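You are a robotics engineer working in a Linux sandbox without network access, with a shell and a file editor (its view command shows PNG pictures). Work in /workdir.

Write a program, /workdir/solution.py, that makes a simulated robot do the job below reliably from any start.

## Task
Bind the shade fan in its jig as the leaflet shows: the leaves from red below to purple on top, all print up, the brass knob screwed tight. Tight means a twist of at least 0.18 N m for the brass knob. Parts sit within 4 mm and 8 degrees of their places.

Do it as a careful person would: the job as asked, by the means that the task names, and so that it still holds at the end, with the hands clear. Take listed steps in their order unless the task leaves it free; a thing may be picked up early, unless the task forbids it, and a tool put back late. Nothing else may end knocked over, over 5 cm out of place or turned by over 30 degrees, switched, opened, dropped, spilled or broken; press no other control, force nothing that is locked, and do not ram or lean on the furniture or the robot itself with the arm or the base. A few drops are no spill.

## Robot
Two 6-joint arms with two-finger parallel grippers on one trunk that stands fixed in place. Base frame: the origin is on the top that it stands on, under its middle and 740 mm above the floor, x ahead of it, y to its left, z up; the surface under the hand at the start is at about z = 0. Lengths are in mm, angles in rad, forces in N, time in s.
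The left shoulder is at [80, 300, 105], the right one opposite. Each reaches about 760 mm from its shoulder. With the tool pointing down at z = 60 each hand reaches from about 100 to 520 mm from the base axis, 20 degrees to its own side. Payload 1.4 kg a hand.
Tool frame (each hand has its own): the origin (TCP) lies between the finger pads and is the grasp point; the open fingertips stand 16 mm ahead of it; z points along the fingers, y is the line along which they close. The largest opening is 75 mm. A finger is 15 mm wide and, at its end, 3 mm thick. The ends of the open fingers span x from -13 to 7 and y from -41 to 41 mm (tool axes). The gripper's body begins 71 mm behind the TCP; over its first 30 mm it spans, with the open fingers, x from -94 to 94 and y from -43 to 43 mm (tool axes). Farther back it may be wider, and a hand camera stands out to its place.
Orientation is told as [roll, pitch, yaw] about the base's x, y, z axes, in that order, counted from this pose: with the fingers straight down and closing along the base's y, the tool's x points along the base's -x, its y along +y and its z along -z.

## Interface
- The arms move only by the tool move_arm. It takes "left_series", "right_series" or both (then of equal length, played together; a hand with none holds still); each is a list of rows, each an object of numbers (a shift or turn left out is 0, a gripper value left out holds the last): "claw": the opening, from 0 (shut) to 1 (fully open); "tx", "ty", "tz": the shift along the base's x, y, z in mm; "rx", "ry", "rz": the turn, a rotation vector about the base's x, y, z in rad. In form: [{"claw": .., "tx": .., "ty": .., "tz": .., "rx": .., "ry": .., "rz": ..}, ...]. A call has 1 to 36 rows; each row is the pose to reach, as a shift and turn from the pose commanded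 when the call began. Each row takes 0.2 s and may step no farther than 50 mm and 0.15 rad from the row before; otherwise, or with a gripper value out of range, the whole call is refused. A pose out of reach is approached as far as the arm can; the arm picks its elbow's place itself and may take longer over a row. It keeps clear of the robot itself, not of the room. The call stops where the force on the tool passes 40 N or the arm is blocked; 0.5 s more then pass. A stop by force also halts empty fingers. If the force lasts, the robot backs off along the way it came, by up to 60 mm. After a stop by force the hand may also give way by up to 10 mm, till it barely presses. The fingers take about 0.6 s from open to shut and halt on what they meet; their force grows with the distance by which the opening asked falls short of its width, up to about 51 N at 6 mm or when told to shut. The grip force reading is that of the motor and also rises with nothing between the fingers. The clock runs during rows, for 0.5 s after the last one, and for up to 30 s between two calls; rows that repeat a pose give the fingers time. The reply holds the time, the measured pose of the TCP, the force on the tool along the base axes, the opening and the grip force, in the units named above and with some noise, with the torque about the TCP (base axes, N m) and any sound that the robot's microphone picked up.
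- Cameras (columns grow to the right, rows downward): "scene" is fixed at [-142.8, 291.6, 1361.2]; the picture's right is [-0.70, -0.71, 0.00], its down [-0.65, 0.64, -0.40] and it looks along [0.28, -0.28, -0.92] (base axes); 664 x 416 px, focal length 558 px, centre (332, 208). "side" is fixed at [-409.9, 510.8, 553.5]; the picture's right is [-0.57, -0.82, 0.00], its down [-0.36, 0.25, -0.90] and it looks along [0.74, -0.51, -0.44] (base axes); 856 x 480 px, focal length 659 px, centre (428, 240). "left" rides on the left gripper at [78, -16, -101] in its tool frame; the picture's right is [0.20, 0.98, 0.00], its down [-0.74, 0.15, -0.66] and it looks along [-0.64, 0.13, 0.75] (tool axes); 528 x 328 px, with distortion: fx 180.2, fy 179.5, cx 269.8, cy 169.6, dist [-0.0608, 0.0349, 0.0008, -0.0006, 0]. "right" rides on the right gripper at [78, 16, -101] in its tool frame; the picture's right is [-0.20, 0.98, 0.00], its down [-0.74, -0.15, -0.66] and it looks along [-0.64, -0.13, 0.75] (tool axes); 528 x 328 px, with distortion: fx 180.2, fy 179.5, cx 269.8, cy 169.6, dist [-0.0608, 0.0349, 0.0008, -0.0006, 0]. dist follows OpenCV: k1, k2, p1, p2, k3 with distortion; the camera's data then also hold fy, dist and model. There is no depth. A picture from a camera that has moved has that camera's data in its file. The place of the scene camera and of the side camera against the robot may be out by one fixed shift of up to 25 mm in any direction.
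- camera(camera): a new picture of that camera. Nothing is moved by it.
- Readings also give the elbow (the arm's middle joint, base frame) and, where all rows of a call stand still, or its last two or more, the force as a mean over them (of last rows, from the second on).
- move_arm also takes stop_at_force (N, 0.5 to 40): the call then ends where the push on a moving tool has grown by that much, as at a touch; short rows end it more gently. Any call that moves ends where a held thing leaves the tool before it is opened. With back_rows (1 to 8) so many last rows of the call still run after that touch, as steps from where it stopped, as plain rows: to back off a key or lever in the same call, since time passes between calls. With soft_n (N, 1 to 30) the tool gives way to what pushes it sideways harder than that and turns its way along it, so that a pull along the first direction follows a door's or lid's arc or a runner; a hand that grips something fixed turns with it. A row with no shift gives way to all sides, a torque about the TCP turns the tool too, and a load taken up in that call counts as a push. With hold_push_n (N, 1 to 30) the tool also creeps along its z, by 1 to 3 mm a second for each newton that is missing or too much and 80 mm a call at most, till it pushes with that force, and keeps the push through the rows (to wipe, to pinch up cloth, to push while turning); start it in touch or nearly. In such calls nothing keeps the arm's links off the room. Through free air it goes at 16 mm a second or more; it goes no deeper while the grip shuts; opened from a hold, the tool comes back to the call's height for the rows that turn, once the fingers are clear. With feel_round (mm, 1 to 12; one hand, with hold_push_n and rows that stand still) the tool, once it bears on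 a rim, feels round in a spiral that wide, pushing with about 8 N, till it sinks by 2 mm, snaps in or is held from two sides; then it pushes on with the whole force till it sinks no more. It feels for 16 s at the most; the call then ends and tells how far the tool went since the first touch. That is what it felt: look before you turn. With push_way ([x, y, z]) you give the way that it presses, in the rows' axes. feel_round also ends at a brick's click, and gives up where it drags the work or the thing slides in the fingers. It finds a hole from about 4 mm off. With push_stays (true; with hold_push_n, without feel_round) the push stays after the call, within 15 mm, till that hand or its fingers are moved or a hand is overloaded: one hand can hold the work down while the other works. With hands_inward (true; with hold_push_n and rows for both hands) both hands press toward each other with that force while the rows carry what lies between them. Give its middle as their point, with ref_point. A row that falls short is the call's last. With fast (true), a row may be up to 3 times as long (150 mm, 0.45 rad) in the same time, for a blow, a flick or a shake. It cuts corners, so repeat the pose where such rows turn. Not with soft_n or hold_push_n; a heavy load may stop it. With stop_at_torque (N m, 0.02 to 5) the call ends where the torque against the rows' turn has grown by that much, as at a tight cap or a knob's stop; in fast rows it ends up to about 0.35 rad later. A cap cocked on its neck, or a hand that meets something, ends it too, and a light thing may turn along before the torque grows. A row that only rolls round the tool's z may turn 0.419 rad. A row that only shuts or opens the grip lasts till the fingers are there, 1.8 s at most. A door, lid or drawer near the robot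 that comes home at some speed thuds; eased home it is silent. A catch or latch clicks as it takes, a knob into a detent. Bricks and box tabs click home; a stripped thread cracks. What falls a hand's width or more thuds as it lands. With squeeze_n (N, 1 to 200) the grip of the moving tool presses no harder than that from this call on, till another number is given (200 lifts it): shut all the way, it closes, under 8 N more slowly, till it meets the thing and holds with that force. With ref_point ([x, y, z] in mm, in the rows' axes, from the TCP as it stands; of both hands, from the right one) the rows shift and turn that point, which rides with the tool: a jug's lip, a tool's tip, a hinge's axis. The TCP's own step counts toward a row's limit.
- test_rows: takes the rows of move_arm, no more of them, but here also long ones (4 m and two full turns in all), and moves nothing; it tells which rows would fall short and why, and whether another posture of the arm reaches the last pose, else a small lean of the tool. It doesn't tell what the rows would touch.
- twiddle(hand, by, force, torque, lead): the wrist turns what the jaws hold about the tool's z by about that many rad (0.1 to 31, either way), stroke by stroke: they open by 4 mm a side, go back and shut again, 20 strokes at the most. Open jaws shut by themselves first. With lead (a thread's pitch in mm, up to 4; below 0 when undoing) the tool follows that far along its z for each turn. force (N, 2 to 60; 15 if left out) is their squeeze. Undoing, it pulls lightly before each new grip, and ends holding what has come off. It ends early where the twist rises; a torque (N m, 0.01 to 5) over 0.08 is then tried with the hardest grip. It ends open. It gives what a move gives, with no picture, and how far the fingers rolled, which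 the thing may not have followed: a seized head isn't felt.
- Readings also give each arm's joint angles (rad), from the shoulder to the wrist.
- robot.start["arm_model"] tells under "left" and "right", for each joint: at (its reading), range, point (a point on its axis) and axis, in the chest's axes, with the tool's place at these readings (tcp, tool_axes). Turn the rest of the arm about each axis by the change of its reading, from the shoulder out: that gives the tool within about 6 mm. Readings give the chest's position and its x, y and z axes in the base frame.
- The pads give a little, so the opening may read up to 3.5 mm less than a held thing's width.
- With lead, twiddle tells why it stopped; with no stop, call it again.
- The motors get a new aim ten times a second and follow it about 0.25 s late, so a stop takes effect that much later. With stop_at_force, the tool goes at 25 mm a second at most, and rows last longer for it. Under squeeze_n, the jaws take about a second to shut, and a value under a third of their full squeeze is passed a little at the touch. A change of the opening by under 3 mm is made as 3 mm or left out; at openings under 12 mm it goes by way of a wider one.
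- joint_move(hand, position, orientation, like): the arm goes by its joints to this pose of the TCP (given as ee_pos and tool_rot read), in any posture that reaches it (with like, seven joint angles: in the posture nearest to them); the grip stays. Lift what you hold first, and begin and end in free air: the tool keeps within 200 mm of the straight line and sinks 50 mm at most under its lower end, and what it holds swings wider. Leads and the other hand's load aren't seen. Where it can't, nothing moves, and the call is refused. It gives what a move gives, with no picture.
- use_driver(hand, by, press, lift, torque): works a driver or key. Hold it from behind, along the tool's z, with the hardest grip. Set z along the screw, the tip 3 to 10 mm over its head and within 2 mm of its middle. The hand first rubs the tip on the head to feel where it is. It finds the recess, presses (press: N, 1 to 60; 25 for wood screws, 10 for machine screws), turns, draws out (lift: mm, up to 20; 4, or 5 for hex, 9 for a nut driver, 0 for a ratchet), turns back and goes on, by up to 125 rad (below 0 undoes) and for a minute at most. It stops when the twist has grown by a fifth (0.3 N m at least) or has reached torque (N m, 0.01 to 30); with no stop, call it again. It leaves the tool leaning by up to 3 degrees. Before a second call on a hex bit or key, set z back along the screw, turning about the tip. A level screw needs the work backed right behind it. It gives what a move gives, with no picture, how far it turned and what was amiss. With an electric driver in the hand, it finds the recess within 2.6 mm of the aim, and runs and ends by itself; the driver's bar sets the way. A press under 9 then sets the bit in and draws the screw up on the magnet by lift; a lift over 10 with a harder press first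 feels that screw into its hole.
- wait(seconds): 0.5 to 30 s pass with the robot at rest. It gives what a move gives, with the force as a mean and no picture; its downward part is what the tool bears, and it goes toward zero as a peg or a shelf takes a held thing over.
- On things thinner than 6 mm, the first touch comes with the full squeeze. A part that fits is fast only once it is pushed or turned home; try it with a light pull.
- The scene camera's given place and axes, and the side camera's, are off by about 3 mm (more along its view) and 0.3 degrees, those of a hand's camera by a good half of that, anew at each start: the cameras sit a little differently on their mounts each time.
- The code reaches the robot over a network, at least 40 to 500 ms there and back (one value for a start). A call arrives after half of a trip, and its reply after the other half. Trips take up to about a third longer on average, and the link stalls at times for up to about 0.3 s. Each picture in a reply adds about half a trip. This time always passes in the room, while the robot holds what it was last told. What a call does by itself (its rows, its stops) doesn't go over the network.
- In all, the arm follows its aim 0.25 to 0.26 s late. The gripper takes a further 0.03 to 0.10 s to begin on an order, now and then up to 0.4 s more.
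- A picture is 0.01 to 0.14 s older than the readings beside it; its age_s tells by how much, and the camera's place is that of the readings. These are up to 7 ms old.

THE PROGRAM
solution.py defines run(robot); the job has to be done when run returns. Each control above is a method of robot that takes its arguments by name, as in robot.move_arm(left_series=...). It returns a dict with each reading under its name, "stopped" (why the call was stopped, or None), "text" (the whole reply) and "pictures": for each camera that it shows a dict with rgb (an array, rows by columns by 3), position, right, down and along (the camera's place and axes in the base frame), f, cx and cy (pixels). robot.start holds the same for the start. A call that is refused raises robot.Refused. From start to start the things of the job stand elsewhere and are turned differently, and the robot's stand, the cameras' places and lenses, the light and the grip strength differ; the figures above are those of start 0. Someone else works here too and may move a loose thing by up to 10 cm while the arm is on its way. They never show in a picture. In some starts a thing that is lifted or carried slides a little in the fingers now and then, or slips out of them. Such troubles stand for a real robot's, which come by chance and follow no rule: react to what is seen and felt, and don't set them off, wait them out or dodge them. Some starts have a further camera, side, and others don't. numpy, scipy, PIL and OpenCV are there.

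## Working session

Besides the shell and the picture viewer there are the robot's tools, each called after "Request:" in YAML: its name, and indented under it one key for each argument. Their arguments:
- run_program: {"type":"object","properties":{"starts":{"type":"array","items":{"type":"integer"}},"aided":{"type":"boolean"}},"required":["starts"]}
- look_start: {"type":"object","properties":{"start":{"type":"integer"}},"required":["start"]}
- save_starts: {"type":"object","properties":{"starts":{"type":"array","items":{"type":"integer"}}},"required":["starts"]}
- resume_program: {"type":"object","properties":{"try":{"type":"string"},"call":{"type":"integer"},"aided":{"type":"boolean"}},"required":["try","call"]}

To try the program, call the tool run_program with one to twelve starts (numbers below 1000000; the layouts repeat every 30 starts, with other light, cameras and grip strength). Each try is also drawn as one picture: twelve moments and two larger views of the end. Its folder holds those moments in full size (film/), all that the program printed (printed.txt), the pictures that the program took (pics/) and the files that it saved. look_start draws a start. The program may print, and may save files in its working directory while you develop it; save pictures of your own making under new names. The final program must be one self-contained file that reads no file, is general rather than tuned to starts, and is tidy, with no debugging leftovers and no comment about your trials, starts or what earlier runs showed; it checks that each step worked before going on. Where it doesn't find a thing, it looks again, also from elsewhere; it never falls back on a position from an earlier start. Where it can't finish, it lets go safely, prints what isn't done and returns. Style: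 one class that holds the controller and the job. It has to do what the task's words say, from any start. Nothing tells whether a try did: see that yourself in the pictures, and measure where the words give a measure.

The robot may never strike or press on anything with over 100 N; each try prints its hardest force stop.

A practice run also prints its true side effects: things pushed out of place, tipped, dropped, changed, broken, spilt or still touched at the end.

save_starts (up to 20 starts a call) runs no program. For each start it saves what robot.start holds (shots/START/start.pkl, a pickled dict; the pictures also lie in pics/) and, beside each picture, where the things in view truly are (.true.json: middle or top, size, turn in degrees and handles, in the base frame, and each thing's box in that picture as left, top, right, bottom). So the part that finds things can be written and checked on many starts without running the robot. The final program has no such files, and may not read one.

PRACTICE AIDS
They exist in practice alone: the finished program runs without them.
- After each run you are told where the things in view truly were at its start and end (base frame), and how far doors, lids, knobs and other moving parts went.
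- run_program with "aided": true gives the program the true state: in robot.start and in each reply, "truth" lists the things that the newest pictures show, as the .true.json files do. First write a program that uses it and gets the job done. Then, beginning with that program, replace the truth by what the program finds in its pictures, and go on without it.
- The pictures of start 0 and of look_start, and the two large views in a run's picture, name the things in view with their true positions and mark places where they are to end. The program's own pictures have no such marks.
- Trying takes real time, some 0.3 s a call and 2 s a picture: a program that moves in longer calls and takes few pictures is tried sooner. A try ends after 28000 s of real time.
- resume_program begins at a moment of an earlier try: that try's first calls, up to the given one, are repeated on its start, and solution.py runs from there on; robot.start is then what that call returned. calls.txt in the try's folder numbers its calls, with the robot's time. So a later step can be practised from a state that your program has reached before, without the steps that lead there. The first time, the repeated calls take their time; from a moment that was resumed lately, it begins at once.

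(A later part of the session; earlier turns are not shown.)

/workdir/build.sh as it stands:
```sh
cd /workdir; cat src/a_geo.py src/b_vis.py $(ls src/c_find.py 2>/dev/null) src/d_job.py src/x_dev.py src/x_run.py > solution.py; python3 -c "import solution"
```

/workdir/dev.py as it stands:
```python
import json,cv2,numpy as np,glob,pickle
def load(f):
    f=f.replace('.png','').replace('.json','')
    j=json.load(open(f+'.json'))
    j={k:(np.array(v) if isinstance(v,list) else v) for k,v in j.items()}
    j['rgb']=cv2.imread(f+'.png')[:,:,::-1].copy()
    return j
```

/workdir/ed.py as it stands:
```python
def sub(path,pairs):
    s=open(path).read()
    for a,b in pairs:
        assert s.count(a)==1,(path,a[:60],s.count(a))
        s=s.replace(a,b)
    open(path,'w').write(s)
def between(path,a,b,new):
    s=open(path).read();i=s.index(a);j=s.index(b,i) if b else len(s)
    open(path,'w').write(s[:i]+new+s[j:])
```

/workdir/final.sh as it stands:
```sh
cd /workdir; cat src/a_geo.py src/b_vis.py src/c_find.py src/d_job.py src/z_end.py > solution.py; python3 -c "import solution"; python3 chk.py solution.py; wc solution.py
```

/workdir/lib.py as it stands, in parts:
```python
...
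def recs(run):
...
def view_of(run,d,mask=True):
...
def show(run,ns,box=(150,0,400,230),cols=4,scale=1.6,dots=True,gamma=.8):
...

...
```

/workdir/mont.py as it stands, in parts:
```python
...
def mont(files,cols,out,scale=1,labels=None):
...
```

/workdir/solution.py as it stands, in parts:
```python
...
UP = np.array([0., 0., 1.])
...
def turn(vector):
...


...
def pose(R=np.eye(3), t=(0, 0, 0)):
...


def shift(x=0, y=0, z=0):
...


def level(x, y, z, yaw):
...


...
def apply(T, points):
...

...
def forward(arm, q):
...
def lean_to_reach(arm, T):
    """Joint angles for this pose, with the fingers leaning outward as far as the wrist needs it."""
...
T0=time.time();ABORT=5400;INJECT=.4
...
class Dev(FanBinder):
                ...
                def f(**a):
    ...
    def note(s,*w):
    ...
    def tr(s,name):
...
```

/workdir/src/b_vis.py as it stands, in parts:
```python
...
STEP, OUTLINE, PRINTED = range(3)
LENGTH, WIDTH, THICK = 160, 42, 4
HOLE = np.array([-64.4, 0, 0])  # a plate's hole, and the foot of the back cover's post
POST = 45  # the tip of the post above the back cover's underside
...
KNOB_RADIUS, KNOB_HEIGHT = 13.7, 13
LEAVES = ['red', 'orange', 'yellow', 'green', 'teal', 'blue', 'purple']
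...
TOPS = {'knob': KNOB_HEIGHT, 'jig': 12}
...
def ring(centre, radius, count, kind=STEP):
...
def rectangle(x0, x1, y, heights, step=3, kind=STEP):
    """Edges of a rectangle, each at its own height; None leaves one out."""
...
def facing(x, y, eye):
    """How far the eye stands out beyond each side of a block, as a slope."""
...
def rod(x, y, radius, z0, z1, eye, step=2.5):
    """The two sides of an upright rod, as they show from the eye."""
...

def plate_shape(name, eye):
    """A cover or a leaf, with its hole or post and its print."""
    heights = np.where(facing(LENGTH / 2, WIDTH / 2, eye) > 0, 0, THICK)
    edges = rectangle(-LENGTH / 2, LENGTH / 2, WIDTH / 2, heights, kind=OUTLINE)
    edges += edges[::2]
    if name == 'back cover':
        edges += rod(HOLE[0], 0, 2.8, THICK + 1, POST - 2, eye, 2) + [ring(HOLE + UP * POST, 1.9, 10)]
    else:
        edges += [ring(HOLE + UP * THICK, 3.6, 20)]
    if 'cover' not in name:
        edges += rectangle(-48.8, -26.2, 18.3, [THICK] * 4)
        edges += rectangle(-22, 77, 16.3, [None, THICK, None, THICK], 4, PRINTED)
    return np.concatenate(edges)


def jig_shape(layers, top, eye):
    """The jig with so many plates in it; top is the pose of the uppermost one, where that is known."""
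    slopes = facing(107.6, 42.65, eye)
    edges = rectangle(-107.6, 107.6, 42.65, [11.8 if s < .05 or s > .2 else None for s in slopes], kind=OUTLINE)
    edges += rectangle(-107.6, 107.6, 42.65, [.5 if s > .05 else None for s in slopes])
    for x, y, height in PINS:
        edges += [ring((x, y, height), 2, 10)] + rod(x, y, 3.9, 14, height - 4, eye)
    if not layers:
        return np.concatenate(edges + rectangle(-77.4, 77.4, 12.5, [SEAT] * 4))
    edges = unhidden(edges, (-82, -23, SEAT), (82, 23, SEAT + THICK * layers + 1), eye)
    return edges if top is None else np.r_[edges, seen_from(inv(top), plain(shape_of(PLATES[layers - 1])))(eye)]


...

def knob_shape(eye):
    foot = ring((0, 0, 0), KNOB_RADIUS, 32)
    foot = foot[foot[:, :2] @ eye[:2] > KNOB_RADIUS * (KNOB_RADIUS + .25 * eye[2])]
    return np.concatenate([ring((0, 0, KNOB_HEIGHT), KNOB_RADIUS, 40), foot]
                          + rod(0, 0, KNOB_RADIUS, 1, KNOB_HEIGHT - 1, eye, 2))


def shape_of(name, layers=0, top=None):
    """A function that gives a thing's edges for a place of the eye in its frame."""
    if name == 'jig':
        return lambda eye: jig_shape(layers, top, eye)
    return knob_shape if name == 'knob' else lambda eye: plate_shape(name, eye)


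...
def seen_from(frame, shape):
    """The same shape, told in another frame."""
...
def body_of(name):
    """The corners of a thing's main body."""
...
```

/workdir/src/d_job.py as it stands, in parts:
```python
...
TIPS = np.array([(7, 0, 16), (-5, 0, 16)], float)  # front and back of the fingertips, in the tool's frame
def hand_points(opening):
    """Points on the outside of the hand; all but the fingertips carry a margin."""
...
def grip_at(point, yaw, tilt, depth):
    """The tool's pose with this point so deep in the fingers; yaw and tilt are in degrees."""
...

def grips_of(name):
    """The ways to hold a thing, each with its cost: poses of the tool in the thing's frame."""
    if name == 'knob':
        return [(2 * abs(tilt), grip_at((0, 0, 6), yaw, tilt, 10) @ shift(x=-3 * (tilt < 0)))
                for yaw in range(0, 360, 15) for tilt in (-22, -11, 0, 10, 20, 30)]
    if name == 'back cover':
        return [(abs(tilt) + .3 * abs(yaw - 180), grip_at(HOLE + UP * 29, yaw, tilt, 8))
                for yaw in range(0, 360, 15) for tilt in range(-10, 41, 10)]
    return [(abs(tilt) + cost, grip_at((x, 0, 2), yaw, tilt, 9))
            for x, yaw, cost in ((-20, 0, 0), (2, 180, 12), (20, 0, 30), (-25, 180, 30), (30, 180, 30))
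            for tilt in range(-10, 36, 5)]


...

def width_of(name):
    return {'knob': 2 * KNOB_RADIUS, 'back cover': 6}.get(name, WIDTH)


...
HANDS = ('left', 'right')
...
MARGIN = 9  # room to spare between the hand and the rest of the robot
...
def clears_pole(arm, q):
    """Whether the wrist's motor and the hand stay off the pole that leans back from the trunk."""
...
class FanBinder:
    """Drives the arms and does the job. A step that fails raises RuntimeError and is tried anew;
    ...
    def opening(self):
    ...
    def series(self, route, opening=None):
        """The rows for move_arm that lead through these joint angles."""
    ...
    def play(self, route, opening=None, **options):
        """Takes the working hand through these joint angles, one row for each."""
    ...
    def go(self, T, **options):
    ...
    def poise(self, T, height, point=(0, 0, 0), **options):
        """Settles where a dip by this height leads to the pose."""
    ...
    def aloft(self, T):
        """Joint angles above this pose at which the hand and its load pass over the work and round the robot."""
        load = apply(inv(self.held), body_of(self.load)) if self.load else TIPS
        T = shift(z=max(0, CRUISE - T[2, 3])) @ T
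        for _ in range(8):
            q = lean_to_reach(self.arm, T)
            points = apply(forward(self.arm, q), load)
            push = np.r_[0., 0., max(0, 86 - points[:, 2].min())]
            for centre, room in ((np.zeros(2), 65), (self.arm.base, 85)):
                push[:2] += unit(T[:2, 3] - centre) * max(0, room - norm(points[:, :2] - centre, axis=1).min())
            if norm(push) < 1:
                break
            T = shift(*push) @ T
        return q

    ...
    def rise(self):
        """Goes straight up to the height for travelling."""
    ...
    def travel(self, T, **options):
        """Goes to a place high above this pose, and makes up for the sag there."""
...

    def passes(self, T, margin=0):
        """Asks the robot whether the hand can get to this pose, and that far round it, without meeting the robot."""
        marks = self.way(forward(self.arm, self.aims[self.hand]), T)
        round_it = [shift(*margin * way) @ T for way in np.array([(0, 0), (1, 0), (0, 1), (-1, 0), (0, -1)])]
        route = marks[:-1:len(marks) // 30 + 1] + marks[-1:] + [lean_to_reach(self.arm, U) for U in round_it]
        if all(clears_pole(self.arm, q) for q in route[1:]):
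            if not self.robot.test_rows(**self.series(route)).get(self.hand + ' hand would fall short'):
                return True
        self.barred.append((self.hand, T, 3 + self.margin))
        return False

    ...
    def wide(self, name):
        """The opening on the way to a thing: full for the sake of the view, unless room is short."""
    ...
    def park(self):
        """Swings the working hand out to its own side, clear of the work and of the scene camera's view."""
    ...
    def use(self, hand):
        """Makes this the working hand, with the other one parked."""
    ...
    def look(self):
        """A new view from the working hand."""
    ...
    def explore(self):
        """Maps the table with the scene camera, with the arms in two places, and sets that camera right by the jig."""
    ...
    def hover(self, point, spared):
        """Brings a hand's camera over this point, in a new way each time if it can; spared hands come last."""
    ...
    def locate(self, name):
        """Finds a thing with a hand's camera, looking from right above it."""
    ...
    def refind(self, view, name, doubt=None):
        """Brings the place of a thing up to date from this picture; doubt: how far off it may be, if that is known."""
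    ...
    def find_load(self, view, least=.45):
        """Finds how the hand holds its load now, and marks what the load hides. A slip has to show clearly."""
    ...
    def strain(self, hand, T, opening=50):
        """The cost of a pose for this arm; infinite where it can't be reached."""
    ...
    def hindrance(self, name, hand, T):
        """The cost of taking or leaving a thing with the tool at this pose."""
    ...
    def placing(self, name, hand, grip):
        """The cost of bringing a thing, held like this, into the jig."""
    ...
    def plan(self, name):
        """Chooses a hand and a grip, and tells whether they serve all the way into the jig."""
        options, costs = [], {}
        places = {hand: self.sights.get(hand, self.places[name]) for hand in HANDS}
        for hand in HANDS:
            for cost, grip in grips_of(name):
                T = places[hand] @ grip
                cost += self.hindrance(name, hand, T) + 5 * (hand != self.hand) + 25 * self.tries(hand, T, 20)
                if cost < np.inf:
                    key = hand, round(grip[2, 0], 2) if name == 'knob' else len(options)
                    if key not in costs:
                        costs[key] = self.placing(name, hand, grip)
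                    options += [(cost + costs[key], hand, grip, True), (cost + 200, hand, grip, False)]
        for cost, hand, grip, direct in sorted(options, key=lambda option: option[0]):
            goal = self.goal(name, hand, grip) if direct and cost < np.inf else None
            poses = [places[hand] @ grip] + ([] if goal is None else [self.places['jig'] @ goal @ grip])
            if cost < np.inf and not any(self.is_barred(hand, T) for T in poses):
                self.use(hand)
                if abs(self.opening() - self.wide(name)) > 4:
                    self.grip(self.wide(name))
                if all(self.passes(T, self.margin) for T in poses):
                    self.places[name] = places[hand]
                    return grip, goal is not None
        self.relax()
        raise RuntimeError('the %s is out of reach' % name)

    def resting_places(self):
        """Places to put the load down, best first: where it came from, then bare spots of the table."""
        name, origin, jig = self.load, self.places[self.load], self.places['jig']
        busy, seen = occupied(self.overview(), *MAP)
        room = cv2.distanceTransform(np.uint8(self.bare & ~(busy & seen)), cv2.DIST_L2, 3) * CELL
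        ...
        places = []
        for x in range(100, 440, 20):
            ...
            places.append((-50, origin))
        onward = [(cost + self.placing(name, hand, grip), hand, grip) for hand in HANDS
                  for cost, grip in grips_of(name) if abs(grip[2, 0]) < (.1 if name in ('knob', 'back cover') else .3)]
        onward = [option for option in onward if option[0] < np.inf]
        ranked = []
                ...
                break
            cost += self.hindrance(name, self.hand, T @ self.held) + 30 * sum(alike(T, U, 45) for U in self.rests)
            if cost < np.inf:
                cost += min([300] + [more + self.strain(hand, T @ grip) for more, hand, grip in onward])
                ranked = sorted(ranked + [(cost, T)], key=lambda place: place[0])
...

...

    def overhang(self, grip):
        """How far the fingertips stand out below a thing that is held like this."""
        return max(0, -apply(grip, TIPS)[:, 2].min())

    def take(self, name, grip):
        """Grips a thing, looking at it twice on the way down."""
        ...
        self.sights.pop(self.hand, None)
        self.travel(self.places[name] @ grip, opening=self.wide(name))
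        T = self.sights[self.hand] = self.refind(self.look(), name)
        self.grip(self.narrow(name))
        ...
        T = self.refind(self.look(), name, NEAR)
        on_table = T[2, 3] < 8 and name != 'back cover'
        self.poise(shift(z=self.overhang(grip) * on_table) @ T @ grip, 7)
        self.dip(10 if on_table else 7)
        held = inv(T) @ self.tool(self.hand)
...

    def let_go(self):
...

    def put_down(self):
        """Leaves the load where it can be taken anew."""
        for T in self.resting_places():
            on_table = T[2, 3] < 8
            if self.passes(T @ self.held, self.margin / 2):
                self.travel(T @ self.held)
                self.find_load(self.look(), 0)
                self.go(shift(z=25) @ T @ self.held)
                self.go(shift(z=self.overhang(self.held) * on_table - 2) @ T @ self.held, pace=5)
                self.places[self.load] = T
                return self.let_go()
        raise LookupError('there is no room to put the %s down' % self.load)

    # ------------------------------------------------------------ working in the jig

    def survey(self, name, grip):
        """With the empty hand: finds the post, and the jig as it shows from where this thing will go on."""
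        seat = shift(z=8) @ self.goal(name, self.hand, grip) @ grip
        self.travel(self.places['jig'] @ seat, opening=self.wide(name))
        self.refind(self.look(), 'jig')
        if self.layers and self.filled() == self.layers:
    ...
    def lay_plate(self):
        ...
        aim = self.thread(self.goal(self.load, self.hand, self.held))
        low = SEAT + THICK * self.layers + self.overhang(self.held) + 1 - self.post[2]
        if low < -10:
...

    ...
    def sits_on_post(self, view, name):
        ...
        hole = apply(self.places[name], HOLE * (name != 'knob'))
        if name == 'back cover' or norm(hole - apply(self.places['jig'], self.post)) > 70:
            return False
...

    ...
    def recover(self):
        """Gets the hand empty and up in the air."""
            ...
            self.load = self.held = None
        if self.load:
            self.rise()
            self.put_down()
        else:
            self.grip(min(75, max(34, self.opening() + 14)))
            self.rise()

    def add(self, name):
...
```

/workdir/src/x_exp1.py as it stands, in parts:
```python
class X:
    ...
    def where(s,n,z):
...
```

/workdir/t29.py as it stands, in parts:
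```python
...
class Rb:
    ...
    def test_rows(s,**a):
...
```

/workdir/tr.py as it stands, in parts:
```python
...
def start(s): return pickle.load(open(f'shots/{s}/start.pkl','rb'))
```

View /workdir/v/a.png

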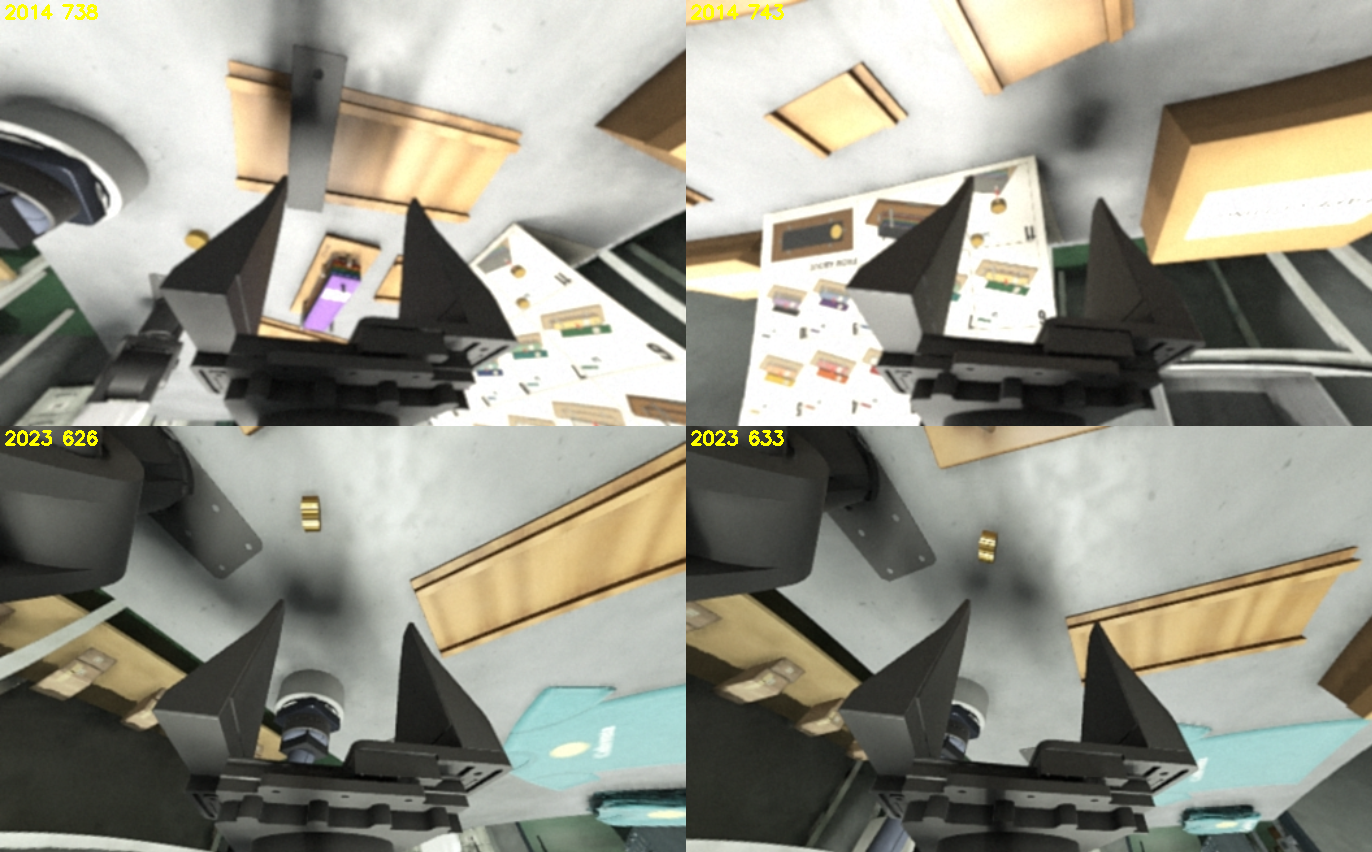

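```bash
cd /workdir
cat > t43.py <<'EOF'
exec(''.join(open(f'src/{f}.py').read() for f in('a_geo','b_vis','c_find','d_job','x_dev')))
st=pickle.load(open('shots/0/start.pkl','rb'))
class R: start=st
s=FanBinder(R)
print(s.arms['left'].range.round(2).tolist())
for phi in (45,70,80):
  for r in (200,280,360,440):
    h=max(30,97*np.sin(np.radians(phi))-44*np.cos(np.radians(phi))+10)
    print(phi,r,''.join('%4.0f'%min(s.strain('left',grip_at((60+r,300,h),yaw,-phi,0)),999) for yaw in range(0,360,15)))
for th in (30,40):
  for r in (160,240,320,400,480):
    print('pick',th,r,''.join('%4.0f'%min(s.strain('left',grip_at((60+r,300,16),yaw,th,9)),999) for yaw in range(0,360,15)))
EOF
python3 t43.py; grep -h "PUT" runs/030*/log.txt | cut -c1-80 | head -30
```

```text
[[-2.58, 3.02], [-1.54, 2.06], [0.03, 3.05], [-1.54, 1.54], [0.03, 3.11], [-2.06, 2.06]]
45 200  999 999 999 999  22  12   8   6   6  10  68 999 999 999  68  10   6   6   8  12  22 999 999 999
45 280  999 999 999 999 999  19   8   5   6  20 999 999 999 999 999  20   6   5   8  18 999 999 999 999
45 360  999 999 999 999 999 999  11   5   9 999 999 999 999 999 999 999   9   5  11 999 999 999 999 999
45 440  999 999 999 999 999 999  36   6  13 999 999 999 999 999 999 999  13   6  35 999 999 999 999 999
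70 200  999 999 999 999 999 999 999  20   9   9  73 999 999 999  74   9   9  20 999 999 999 999 999 999
70 280  999 999 999 999 999 999 999  14   9  27 999 999 999 999 999  27   9  14 999 999 999 999 999 999
70 360  999 999 999 999 999 999 999  11  10 999 999 999 999 999 999 999  10  11 999 999 999 999 999 999
70 440  999 999 999 999 999 999 999  11  23 999 999 999 999 999 999 999  23  11 999 999 999 999 999 999
80 200  999 999 999 999 999 999 999 999  17  13 999 999 999 999 999  13  17 999 999 999 999 999 999 999
80 280  999 999 999 999 999 999 999 999  17 999 999 999 999 999 999 999  17 999 999 999 999 999 999 999
80 360  999 999 999 999 999 999 999 999  21 999 999 999 999 999 999 999  21 999 999 999 999 999 999 999
80 440  999 999 999 999 999 999 999 999 999 999 999 999 999 999 999 999 999 999 999 999 999 999 999 999
pick 30 160  190 178 113  43   7   7  20 999 999 999 999 999 999 999 999 999 999 999  21   7   7  43 113 178
pick 30 240   27  38   6   5   5   5  12 999 999 999 999 999 999 999 999 999 999 999  12   5   5   5   6  38
pick 30 320    4   4   4   4   4   5  10 999 999 999 999 999 999 999 999 999 999 999  10   5   4   4   4   4
pick 30 400    3   3   3   3   4   5   9 999 999 999 999 999 999 999 999 999 999 999   9   5   4   3   3   3
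pick 30 480    3   3   3   4   5   8  24 999 999 999 999 999 999 999 999 999 999 999  24   8   5   4   3   3
pick 40 160  177 165 117  43   7  16 999 999 999 999 999 999 999 999 999 999 999 999 999  16   7  43 117 165
pick 40 240   49  59  16   6   5   8  36 999 999 999 999 999 999 999 999 999 999 999  36   8   5   6  16  59
pick 40 320    6   5   5   4   4   6  17 999 999 999 999 999 999 999 999 999 999 999  17   6   4   4   5   5
pick 40 400    4   3   3   3   3   5  13 999 999 999 999 999 999 999 999 999 999 999  13   5   3   3   3   3
pick 40 480    2   2   3   3   4   7 999 999 999 999 999 999 999 999 999 999 999 999 999   7   4   3   3   2
29 60 PUT back cover [ 300. -640.    0.    0.    0. -165.]
74 128 PUT back cover [ 298.2 -631.6   -1.1   -3.9   -1.7 -163.5]
1037 1051 PUT knob [ 200. -120.    0.    0.    0.   15.]
29 61 PUT back cover [ 180. -120.    0.    0.    0.  -90.]
583 774 PUT teal [163.6  81.1  13.6  -2.4  -0.6 -79.8]
149 260 PUT orange [ 294.7 -442.2   12.2   -2.3    2.9  -86.4]
214 355 PUT yellow [ 140. -640.    0.    0.    0.   15.]
584 879 PUT blue [ 160. -620.    0.    0.    0.   15.]
128 199 PUT orange [ 387.1 -389.1   15.5    1.     0.6  -73.4]
158 239 PUT orange [260. 640.   0.   0.   0. -15.]
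220 335 PUT yellow [260. 640.   0.   0.   0. -15.]
387 578 PUT blue [260. 640.   0.   0.   0. -15.]
453 682 PUT purple [260. 640.   0.   0.   0. -15.]
37 82 PUT back cover [220.  60.   0.   0.   0. 135.]
135 242 PUT red [220.  40.   0.   0.   0.  45.]
282 444 PUT green [ 200.   60.    0.    0.    0. -150.]
346 533 PUT teal [ 200.   60.    0.    0.    0. -150.]
510 751 PUT front cover [200.  60.   0.   0.   0.  30.]
56 113 PUT back cover [ 431.1 -106.    20.1    3.1    2.6 -104.2]
123 220 PUT red [ 120.  -80.    0.    0.    0. -135.]
856 1164 PUT knob [ 180. -160.    0.    0.    0.  135.]
```

```bash
cd /workdir && cat > e6.py <<'EOF'
from ed import *
between('src/b_vis.py','def plate_shape(name, eye):','def jig_shape(','''def rolled(name, angle=np.pi):
    """Rolls a thing over about the lengthwise axis through its middle."""
    middle = shift(z=TOPS.get(name, THICK) / 2)
    return middle @ pose(turn([angle, 0, 0])) @ inv(middle)


def roll_of(T):
    """By how many quarter turns a thing at this pose has rolled over, as an angle."""
    return np.round(np.arctan2(T[2, 1], T[2, 2]) / (np.pi / 2)) * np.pi / 2


def plate_shape(name, eye, blank=False):
    """A cover or a leaf, with its hole or post and its print."""
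    if eye[2] < 0 and name != 'back cover':
        return seen_from(rolled(name), lambda eye: plate_shape(name, eye, True))(eye)
    heights = np.where(facing(LENGTH / 2, WIDTH / 2, eye) > 0, 0, THICK)
    edges = rectangle(-LENGTH / 2, LENGTH / 2, WIDTH / 2, heights, kind=OUTLINE)
    edges += edges[::2]
    if name == 'back cover':
        edges += rod(HOLE[0], 0, 2.8, THICK + 1, POST - 2, eye, 2) + [ring(HOLE + UP * POST, 1.9, 10)]
    else:
        edges += [ring(HOLE + UP * THICK, 3.6, 20)]
    if name in LEAVES and not blank:
        edges += rectangle(-48.8, -26.2, 18.3, [THICK] * 4)
        edges += rectangle(-22, 77, 16.3, [None, THICK, None, THICK], 4, PRINTED)
    return np.concatenate(edges)


''')
between('src/b_vis.py','def knob_shape(eye):','def shape_of(','''def knob_shape(eye):
    """The knob's sides, and the rims of its faces as far as they show."""
    edges = rod(0, 0, KNOB_RADIUS, 1, KNOB_HEIGHT - 1, eye, 2)
    for z, beyond in ((KNOB_HEIGHT, eye[2] - KNOB_HEIGHT), (0, -eye[2])):
        rim = ring((0, 0, z), KNOB_RADIUS, 40 if beyond > 0 else 32)
        ahead = rim[:, :2] @ eye[:2] / KNOB_RADIUS - KNOB_RADIUS
        edges.append(rim if beyond > .2 * norm(eye) else rim[ahead > .25 * abs(eye[2])])
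    return np.concatenate(edges)


''')
between('src/d_job.py','def grips_of(name):','def width_of(','''def grips_of(name, roll=0):
    """The ways to hold a thing that has rolled so far, each with its cost: poses of the tool in the thing's frame."""
    if roll:
        if name != 'knob':
            ways = [(x, yaw, tilt) for x, yaw in ((-10, 0), (10, 180)) for tilt in (25, 30, 35, 40)]
        elif abs(roll) > 2:
            ways = [(0, yaw, tilt) for yaw in range(0, 360, 15) for tilt in (30, 35, 40)]
        else:
            ways = [(0, yaw, 0) for yaw in (90, 270)]
        return [(40 - tilt, rolled(name, -roll) @ grip_at((x, 0, TOPS.get(name, THICK) / 2), yaw, tilt, 10))
                for x, yaw, tilt in ways]
    if name == 'knob':
        return [(2 * abs(tilt), grip_at((0, 0, 6), yaw, tilt, 10) @ shift(x=-3 * (tilt < 0)))
                for yaw in range(0, 360, 15) for tilt in (-22, -11, 0, 10, 20, 30)]
    if name == 'back cover':
        return [(abs(tilt) + .3 * abs(yaw - 180), grip_at(HOLE + UP * 29, yaw, tilt, 8))
                for yaw in range(0, 360, 15) for tilt in range(-10, 41, 10)]
    return [(abs(tilt) + cost, grip_at((x, 0, 2), yaw, tilt, 9))
            for x, yaw, cost in ((-20, 0, 0), (2, 180, 12), (20, 0, 30), (-25, 180, 30), (30, 180, 30))
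            for tilt in range(-10, 36, 5)]


def suits_jig(name, grip):
    """Whether a thing that is held like this can be seen well enough, with the fingers clear of the jig's pins."""
    if grip[2, 2] > -.5:
        return False
    if name == 'knob':
        return -.17 < grip[2, 0] < .45
    if name == 'back cover':
        return abs(grip[2, 0]) < .3
    x = apply(grip, TIPS.mean(0))[0]
    return -34 < x < -5 if grip[0, 0] < 0 else -16 < x < 22


def overhang(name, grip):
    """How far the fingertips stand out below a thing that is held like this."""
    half = TOPS.get(name, THICK) / 2
    return 0 if name == 'back cover' else max(0, abs(apply(grip, TIPS)[:, 2] - half).max() - half)


def tipping(name, grip):
    """Where the tool lets go of an overturned thing so that it tips onto its underside, in its frame after that."""
    tilt = np.degrees(np.arctan2(-grip[2, 0], -grip[2, 2]))
    tilt = np.clip(tilt, -45, 45) if name == 'knob' else tilt + 74
    T = grip_at((0, 0, 0), np.degrees(np.arctan2(-grip[0, 1], grip[1, 1])), tilt, 0)
    corners = apply(T @ inv(grip), body_of(name))
    foot = corners[:, 2].argmin()
    height = max(1 - corners[foot, 2], 6 - apply(T, hand_points(60))[:, 2].min())
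    return shift(*(body_of(name) - corners)[foot, :2], height) @ T


''')
sub('src/d_job.py',[
("""            points = apply(forward(self.arm, q), load)
            push = np.r_[0., 0., max(0, 86 - points[:, 2].min())]
""","""            points, hand = (apply(forward(self.arm, q), part) for part in (load, hand_points(60)))
            push = np.r_[0., 0., max(0, 86 - points[:, 2].min(), 86 - hand[:, 2].min())]
"""),
("""        if all(clears_pole(self.arm, q) for q in route[1:]):
            if not self.robot.test_rows(**self.series(route)).get(self.hand + ' hand would fall short'):
                return True
""","""        if all(clears_pole(self.arm, q) for q in route[1:]) and self.allows(route):
            return True
"""),
("    def passes(self, T, margin=0):\n        \"\"\"Asks the robot whether the hand can",
'''    def allows(self, route):
        """Asks the robot whether it would follow these joint angles."""
        return not self.robot.test_rows(**self.series(route)).get(self.hand + ' hand would fall short')

    def back_out(self):
        """Gets the hand off a pose so near to the robot that it may not rise straight up."""
        T = forward(self.arm, self.aims[self.hand])
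        ways = [(0, 0)] + [way for size in (8, 18, 32) for way in ring(np.zeros(3), size, 8)[:, :2]]
        for way in ways:
            route = [lean_to_reach(self.arm, shift(*way, z) @ T) for z in (12, 28, 50)]
            if self.allows(route):
                return self.play(route[:1]) if any(way) else None

    def passes(self, T, margin=0):
        """Tells whether the hand can'''),
("            for cost, grip in grips_of(name):\n                T = places[hand] @ grip","            for cost, grip in grips_of(name, roll_of(places[hand])):\n                T = places[hand] @ grip"),
("key = hand, round(grip[2, 0], 2) if name == 'knob' else len(options)","key = hand, tuple(grip[2, :3].round(2)) if name == 'knob' else len(options)"),
("""    def resting_places(self):
        \"\"\"Places to put the load down, best first: where it came from, then bare spots of the table.\"\"\"""",
"""    def resting_places(self, grip):
        \"\"\"Places to leave the load with this grip, best first: where it came from, then bare spots of the table.\"\"\""""),
("""        onward = [(cost + self.placing(name, hand, grip), hand, grip) for hand in HANDS
                  for cost, grip in grips_of(name) if abs(grip[2, 0]) < (.1 if name in ('knob', 'back cover') else .3)]
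""","""        onward = [(cost + self.placing(name, hand, hold), hand, hold) for hand in HANDS
                  for cost, hold in grips_of(name) if abs(hold[2, 0]) < (.1 if name in ('knob', 'back cover') else .3)]
"""),
("self.hindrance(name, self.hand, T @ self.held) + 30","self.hindrance(name, self.hand, T @ grip) + 30"),
("self.strain(hand, T @ grip) for more, hand, grip in onward","self.strain(hand, T @ hold) for more, hand, hold in onward"),
('''    def overhang(self, grip):
        """How far the fingertips stand out below a thing that is held like this."""
        return max(0, -apply(grip, TIPS)[:, 2].min())

''',''),
("""        self.travel(self.places[name] @ grip, opening=self.wide(name))
        T = self.sights""","""        self.travel(self.places[name] @ grip @ shift(z=-90 * (grip[2, 2] > .5)), opening=self.wide(name))
        T = self.sights"""),
("""        on_table = T[2, 3] < 8 and name != 'back cover'
        self.poise(shift(z=self.overhang(grip) * on_table) @ T @ grip, 7)
""","""        on_table = lies_low(name, T) and name != 'back cover'
        self.poise(shift(z=overhang(name, grip) * on_table) @ T @ grip, 7)
"""),
("self.layers + self.overhang(self.held) + 1","self.layers + overhang(self.load, self.held) + 1"),
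("""def tipping(name, grip):""",'''def lies_low(name, T):
    """Whether a thing lies on the table itself, so that the fingers can't reach below it."""
    half = TOPS.get(name, THICK) / 2
    return apply(T, UP * half)[2] - half < 8


def tipping(name, grip):'''),
("""        if self.load:
            self.rise()
            self.put_down()
        else:
            self.grip(min(75, max(34, self.opening() + 14)))
            self.rise()
""","""        if not self.load:
            self.grip(min(75, max(34, self.opening() + 14)))
        self.back_out()
        self.rise()
        if self.load:
            self.put_down()
"""),
("        if name == 'back cover' or norm(hole - apply(self.places['jig'], self.post)) > 70:","        if name == 'back cover' or roll_of(self.places[name]) or norm(hole - apply(self.places['jig'], self.post)) > 70:"),
])
between('src/d_job.py','    def put_down(self):','    # ------------------------------------------------------------ working in the jig','''    def put_down(self):
        """Leaves the load where it can be taken anew; if it lay overturned, it is tipped right side up."""
        name, origin = self.load, self.places[self.load]

        def release(T):
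            if roll_of(origin) and not roll_of(T):
                return T @ tipping(name, self.held)
            return shift(z=overhang(name, self.held) * lies_low(name, T) - 2) @ T @ self.held

        for T in self.resting_places(release(np.eye(4))) + [origin] * bool(roll_of(origin)):
            if self.passes(release(T), self.margin / 2):
                self.travel(release(T))
                self.find_load(self.look(), 0)
                self.go(shift(z=25) @ release(T))
                self.go(release(T), pace=5)
                self.places[name] = T
                return self.let_go()
        raise LookupError('there is no room to put the %s down' % name)

''')
EOF
python3 e6.py && cat > src/x_flip.py <<'EOF'

def spoil(s,name,roll=np.pi,hops=2):
    "dev: overturn a thing on purpose"
    s.sights, s.tried, s.rests, s.barred, s.margin = {}, [], [], [], MARGIN
    s.locate(name);F=rolled(name,np.pi);T=s.places[name]
    opts=sorted([(c+s.hindrance(name,h,T@F@g),h,F@g) for h in HANDS for c,g in grips_of(name,np.pi)],key=lambda o:o[0])
    for c,h,g in opts:
        if c<np.inf:
            s.use(h)
            if s.passes(T@g,6): break
    s.travel(T@g@shift(z=-90),opening=75);s.refind(s.look(),name)
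    s.take(name,g);s.rise();s.find_load(s.look(),0)
    s.held=F@s.held;s.places[name]=s.places[name]@F
    s.put_down();s.look()
    for k in range(hops):
        s.hover(s.places[name][:3,3],[]);s.look();s.note('SPOILT',name,s.tr(name))
    s.places[name]=level(*s.places[name][:2,3],0,0)
EOF
cat > src/x_exp2.py <<'EOF'

def run(robot):
    global DEV,T0
    t0=T0=time.time();s=DEV=Dev(robot);s.doomed={}
    try:
        s.explore()
        for n in ['front cover','knob']+[LEAVES[int(robot.start['left_ee_pos'][0]*10+k*3)%7] for k in (0,1)]:
            try: spoil(s,n)
            except Exception as e:
                s.note('TROUBLE',n,repr(e),[f.name for f in traceback.extract_tb(e.__traceback__)]);print(n,repr(e))
                try: s.recover()
                except Exception as e: print('rec',repr(e))
        s.park()
    finally:
        pickle.dump(s.rec,open('rec.pkl','wb'))
EOF
sh final.sh; sh build.sh; cat src/x_flip.py src/x_exp2.py >> solution.py; python3 -c "import solution"
```

```text
UNUSED __init__
attr never read set() attr never set set()
no docstring: ['__init__']
 1640 10854 81789 solution.py
```

Request:
run_program:
  starts: [2100,2109,2113]
  aided: true

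```text
start 2100: the program ran to its end; ended at 257 s after 122 calls; force stops 0; side effects: none; picture: runs/031_start2100/film.png
truly, at the start (base frame, mm): binding jig middle [237.0, -124.0, 32.0], turned 168.0 degrees; back cover middle [452.0, -86.0, 36.0], turned -94.0 degrees; red shade leaf middle [352.0, 118.0, 16.0], turned -93.0 degrees; orange shade leaf middle [362.0, -383.0, 16.0], turned -110.0 degrees; yellow shade leaf middle [223.0, -331.0, 16.0], turned -109.0 degrees; green shade leaf middle [278.0, 121.0, 16.0], turned -91.0 degrees; teal shade leaf middle [130.0, 126.0, 16.0], turned -90.0 degrees; blue shade leaf middle [293.0, -357.0, 16.0], turned -114.0 degrees; purple shade leaf middle [431.0, -409.0, 16.0], turned -112.0 degrees; front cover middle [204.0, 123.0, 16.0], turned -94.0 degrees; brass knob middle [328.0, 0.0, 7.0], turned -60.0 degrees; leaf rest middle [327.0, -370.0, 7.0], turned -111.0 degrees; tape cuttings box middle [575.0, 335.0, 35.0], turned -90.0 degrees; cover rest middle [452.0, -86.0, 7.0], turned -94.0 degrees; leaf rest middle [241.0, 122.0, 7.0], turned -92.0 degrees; leaflet middle [612.0, -141.0, 133.0], turned -91.0 degrees
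truly, at the end (base frame, mm): binding jig middle [237.0, -124.0, 32.0], turned 168.0 degrees; back cover middle [452.0, -86.0, 36.0], turned -94.0 degrees; red shade leaf middle [352.0, 118.0, 16.0], turned -93.0 degrees; orange shade leaf middle [222.0, -20.0, 2.0], turned -178.0 degrees; yellow shade leaf middle [223.0, -331.0, 16.0], turned -109.0 degrees; green shade leaf middle [278.0, 121.0, 16.0], turned -91.0 degrees; teal shade leaf middle [130.0, 126.0, 16.0], turned -90.0 degrees; blue shade leaf middle [192.0, -539.0, 2.0], turned -162.0 degrees; purple shade leaf middle [431.0, -409.0, 16.0], turned -112.0 degrees; front cover middle [327.0, -528.0, 2.0], turned -149.0 degrees; brass knob middle [328.0, 0.0, 7.0], turned -60.0 degrees; leaf rest middle [327.0, -370.0, 7.0], turned -111.0 degrees
knob RuntimeError('the knob is not where it was')

start 2109: the program ran to its end; ended at 324 s after 195 calls; force stops 0; side effects: none; picture: runs/031_start2109/film.png
truly, at the start (base frame, mm): binding jig middle [254.0, 444.0, 32.0], turned 20.0 degrees; back cover middle [246.0, 294.0, 22.0], turned -7.0 degrees; red shade leaf middle [414.0, 633.0, 16.0], turned -90.0 degrees; orange shade leaf middle [360.0, 121.0, 16.0], turned -91.0 degrees; yellow shade leaf middle [212.0, 126.0, 16.0], turned -90.0 degrees; green shade leaf middle [340.0, 632.0, 16.0], turned -88.0 degrees; teal shade leaf middle [192.0, 630.0, 16.0], turned -87.0 degrees; blue shade leaf middle [286.0, 123.0, 16.0], turned -95.0 degrees; purple shade leaf middle [434.0, 118.0, 16.0], turned -93.0 degrees; front cover middle [266.0, 631.0, 16.0], turned -91.0 degrees; brass knob middle [92.0, 171.0, 7.0], turned -134.0 degrees; teal t-shirt middle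 [429.0, -350.0, 2.0], its own corners (two of the hem, then the upper outer ends) [[660.0, -517.0, 2.0], [660.0, -184.0, 2.0], [314.0, -98.0, 3.0], [314.0, -602.0, 3.0]], the middle of its top edge [226.0, -350.0, 2.0], 100% lying open; cover rest middle [410.0, 380.0, 7.0], turned -90.0 degrees; leaf rest middle [323.0, 122.0, 7.0], turned -92.0 degrees; leaflet middle [603.0, 386.0, 133.0], turned -88.0 degrees; dye lot cards box middle [615.0, 35.0, 30.0], turned -90.0 degrees
truly, at the end (base frame, mm): binding jig middle [254.0, 444.0, 32.0], turned 20.0 degrees; back cover middle [246.0, 294.0, 22.0], turned -7.0 degrees; red shade leaf middle [414.0, 633.0, 16.0], turned -90.0 degrees; orange shade leaf middle [360.0, 121.0, 16.0], turned -91.0 degrees; yellow shade leaf middle [358.0, -42.0, 2.0], turned 14.0 degrees; green shade leaf middle [340.0, 632.0, 16.0], turned -88.0 degrees; teal shade leaf middle [192.0, 630.0, 16.0], turned -87.0 degrees; blue shade leaf middle [286.0, 123.0, 16.0], turned -95.0 degrees; purple shade leaf middle [94.0, 544.0, 2.0], turned 147.0 degrees; front cover middle [136.0, -103.0, 2.0], turned 27.0 degrees; brass knob middle [205.0, -28.0, 7.0], turned 8.0 degrees; leaf rest middle [303.0, 632.0, 7.0], turned -89.0 degrees; cover rest middle [410.0, 380.0, 7.0], turned -90.0 degrees

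start 2113: the program ran to its end; ended at 277 s after 120 calls; force stops 0; side effects: none; picture: runs/031_start2113/film.png
truly, at the start (base frame, mm): binding jig middle [255.0, 295.0, 32.0], turned 172.0 degrees; back cover middle [454.0, 350.0, 29.0], turned -81.0 degrees; red shade leaf middle [348.0, 483.0, 16.0], turned -83.0 degrees; orange shade leaf middle [381.0, 21.0, 16.0], turned -91.0 degrees; yellow shade leaf middle [234.0, 27.0, 16.0], turned -90.0 degrees; green shade leaf middle [275.0, 473.0, 16.0], turned -81.0 degrees; teal shade leaf middle [128.0, 453.0, 16.0], turned -80.0 degrees; blue shade leaf middle [308.0, 24.0, 16.0], turned -95.0 degrees; purple shade leaf middle [455.0, 18.0, 16.0], turned -93.0 degrees; front cover middle [202.0, 463.0, 16.0], turned -84.0 degrees; brass knob middle [96.0, 136.0, 7.0], turned -103.0 degrees; leaf rest middle [238.0, 468.0, 7.0], turned -82.0 degrees; teal t-shirt middle [429.0, -450.0, 2.0], its own corners (two of the hem, then the upper outer ends) [[660.0, -617.0, 2.0], [660.0, -284.0, 2.0], [314.0, -198.0, 3.0], [314.0, -702.0, 3.0]], the middle of its top edge [226.0, -450.0, 2.0], 100% lying open; dye lot cards box middle [615.0, -65.0, 30.0], turned -90.0 degrees; leaf rest middle [344.0, 23.0, 7.0], turned -92.0 degrees; tape cuttings box middle [575.0, 735.0, 35.0], turned -90.0 degrees
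truly, at the end (base frame, mm): binding jig middle [255.0, 295.0, 32.0], turned 172.0 degrees; back cover middle [454.0, 350.0, 29.0], turned -81.0 degrees; red shade leaf middle [349.0, 483.0, 16.0], turned -83.0 degrees; orange shade leaf middle [381.0, 21.0, 16.0], turned -91.0 degrees; yellow shade leaf middle [234.0, 26.0, 16.0], turned -89.0 degrees; green shade leaf middle [275.0, 473.0, 16.0], turned -81.0 degrees; teal shade leaf middle [129.0, 453.0, 16.0], turned -80.0 degrees; blue shade leaf middle [259.0, -120.0, 12.0], turned 122.0 degrees; purple shade leaf middle [455.0, 18.0, 16.0], turned -93.0 degrees; front cover middle [204.0, 56.0, 18.0], turned -116.0 degrees; brass knob middle [220.0, 150.0, 7.0], turned 25.0 degrees; leaf rest middle [239.0, 468.0, 7.0], turned -82.0 degrees; teal t-shirt middle [429.0, -450.0, 2.0], its own corners (two of the hem, then the upper outer ends) [[660.0, -617.0, 2.0], [660.0, -284.0, 2.0], [314.0, -198.0, 3.0], [314.0, -702.0, 3.0]], the middle of its top edge [226.0, -450.0, 2.0], 100% lying open
front cover RuntimeError('the arm stopped: stopped in row 25 (left hand): the held thing left the tool; the commanded pose is now the measured one')
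yellow RuntimeError('the yellow is not where it was')
```

```bash
cd /workdir; for d in runs/031_*; do echo == $d; grep -v "   fit" $d/log.txt | grep "PUT\|SPOILT\|TROUBLE\|TOOK\|TEXT\|OFF" | cut -c1-170; done; cat > t44.py <<'EOF'
from lib import *
ims=[];lab=[]
for run in ('031_start2100','031_start2109','031_start2113'):
    log=[l.split() for l in open(f'runs/{run}/log.txt') if ' SPOILT ' in l]
    D={d['n']:d for d in recs(run)}
    for l in log[::2]:
        d=D[int(l[0])];v=view_of(run,d,False);ims.append(cv2.resize(v.image[:220,130:410,::-1].astype(np.uint8),None,fx=1.2,fy=1.2));lab.append('%s %s %s'%(run[-2:],l[0],l[3]))
mont(ims,4,'v/a.png',labels=lab)
EOF
python3 t44.py
```

```text
== runs/031_start2100
24 75 TOOK front cover 41.10 [ 2.5 -0.   0.8 -0.1  0.5 -0.1]
35 98 PUT front cover [ 280. -560.    0.    0.    0. -150.]
39 105 SPOILT front cover TRUE [327.0, -528.0, 2.0] -149.0 tilt 180 z [0.0, 4.0]
42 108 SPOILT front cover TRUE [327.0, -528.0, 2.0] -149.0 tilt 180 z [0.0, 4.0]
50 132 TROUBLE knob RuntimeError('the knob is not where it was') ['run', 'spoil', 'refind']
71 169 TOOK blue 41.00 [-0.9  0.  -0.3 -0.1  0.1 -0.1]
82 190 PUT blue [ 180. -540.    0.    0.    0. -165.]
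86 197 SPOILT blue TRUE [192.0, -539.0, 2.0] -162.0 tilt 180 z [0.0, 4.0]
89 200 SPOILT blue TRUE [192.0, -539.0, 2.0] -162.0 tilt 180 z [0.0, 4.0]
104 224 TOOK orange 41.10 [ 0.9  0.   0.9 -0.1  0.   0.2]
114 240 PUT orange [200. -20.   0.   0.   0. 180.]
118 246 SPOILT orange TRUE [222.0, -20.0, 2.0] -178.0 tilt 180 z [0.0, 4.0]
121 249 SPOILT orange TRUE [222.0, -20.0, 2.0] -178.0 tilt 180 z [0.0, 4.0]
== runs/031_start2109
21 45 TOOK front cover 41.00 [ 0.1  0.   0.2 -0.  -0.2 -0. ]
34 77    OFF [ -6.  14. -23.  49.   6. -22.]  ['put_down', 'let_go', 'rise']
34 77 PUT front cover [180. -80.   0.   0.   0.  30.]
40 96 SPOILT front cover TRUE [136.0, -103.0, 2.0] 27.0 tilt 180 z [0.0, 4.0]
43 98 SPOILT front cover TRUE [136.0, -103.0, 2.0] 27.0 tilt 180 z [0.0, 4.0]
110 185 TOOK knob 26.70 [-0.3  0.  -0.4  0.  -0.1 -0. ]
120 202 PUT knob [ 200.  -20.    0.    0.    0. -105.]
124 209 SPOILT knob TRUE [205.0, -28.0, 7.0] 8.0 tilt 180 z [0.0, 13.0]
127 211 SPOILT knob TRUE [205.0, -28.0, 7.0] 8.0 tilt 180 z [0.0, 13.0]
133 228    OFF [  1.  24. -26.  19.   3.   1.]  ['run', 'spoil', 'travel']
143 239 TOOK purple 41.30 [ 0.6 -0.  -1.3 -0.1 -0.2 -0.1]
154 256 PUT purple [100. 540.   0.   0.   0. 150.]
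158 263 SPOILT purple TRUE [94.0, 544.0, 2.0] 147.0 tilt 180 z [0.0, 4.0]
161 266 SPOILT purple TRUE [94.0, 544.0, 2.0] 147.0 tilt 180 z [0.0, 4.0]
176 285 TOOK yellow 41.30 [ 0.8  0.  -0.2  0.1  0.  -0. ]
186 298 PUT yellow [340. -40.   0.   0.   0.  15.]
190 304 SPOILT yellow TRUE [358.0, -42.0, 2.0] 14.0 tilt 180 z [0.0, 4.0]
194 317 SPOILT yellow TRUE [358.0, -42.0, 2.0] 14.0 tilt 180 z [0.0, 4.0]
== runs/031_start2113
24 61 TOOK front cover 41.20 [ 0.6  0.   0.3 -0.3 -0.1  0.3]
29 73 TROUBLE front cover RuntimeError('the arm stopped: stopped in row 25 (left hand): the held thing left the tool; the commanded pose is now the measured one') ['run',
50 115 TOOK knob 26.90 [-2.8  0.  -2.2  0.2 -0.4 -0.6]
63 140 PUT knob [200. 160.   0.   0.   0. -75.]
68 156 SPOILT knob TRUE [220.0, 150.0, 7.0] 25.0 tilt 180 z [0.0, 13.0]
71 161 SPOILT knob TRUE [220.0, 150.0, 7.0] 25.0 tilt 180 z [0.0, 13.0]
82 192 TROUBLE yellow RuntimeError('the yellow is not where it was') ['run', 'spoil', 'refind']
101 226 TOOK blue 41.20 [ 0.2 -0.   0.3  0.1  0.  -0.1]
111 250 PUT blue [ 200. -140.    0.    0.    0.  150.]
116 268 SPOILT blue TRUE [259.0, -120.0, 12.0] 122.0 tilt 173 z [0.0, 24.0]
119 272 SPOILT blue TRUE [259.0, -120.0, 12.0] 122.0 tilt 173 z [0.0, 24.0]
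```

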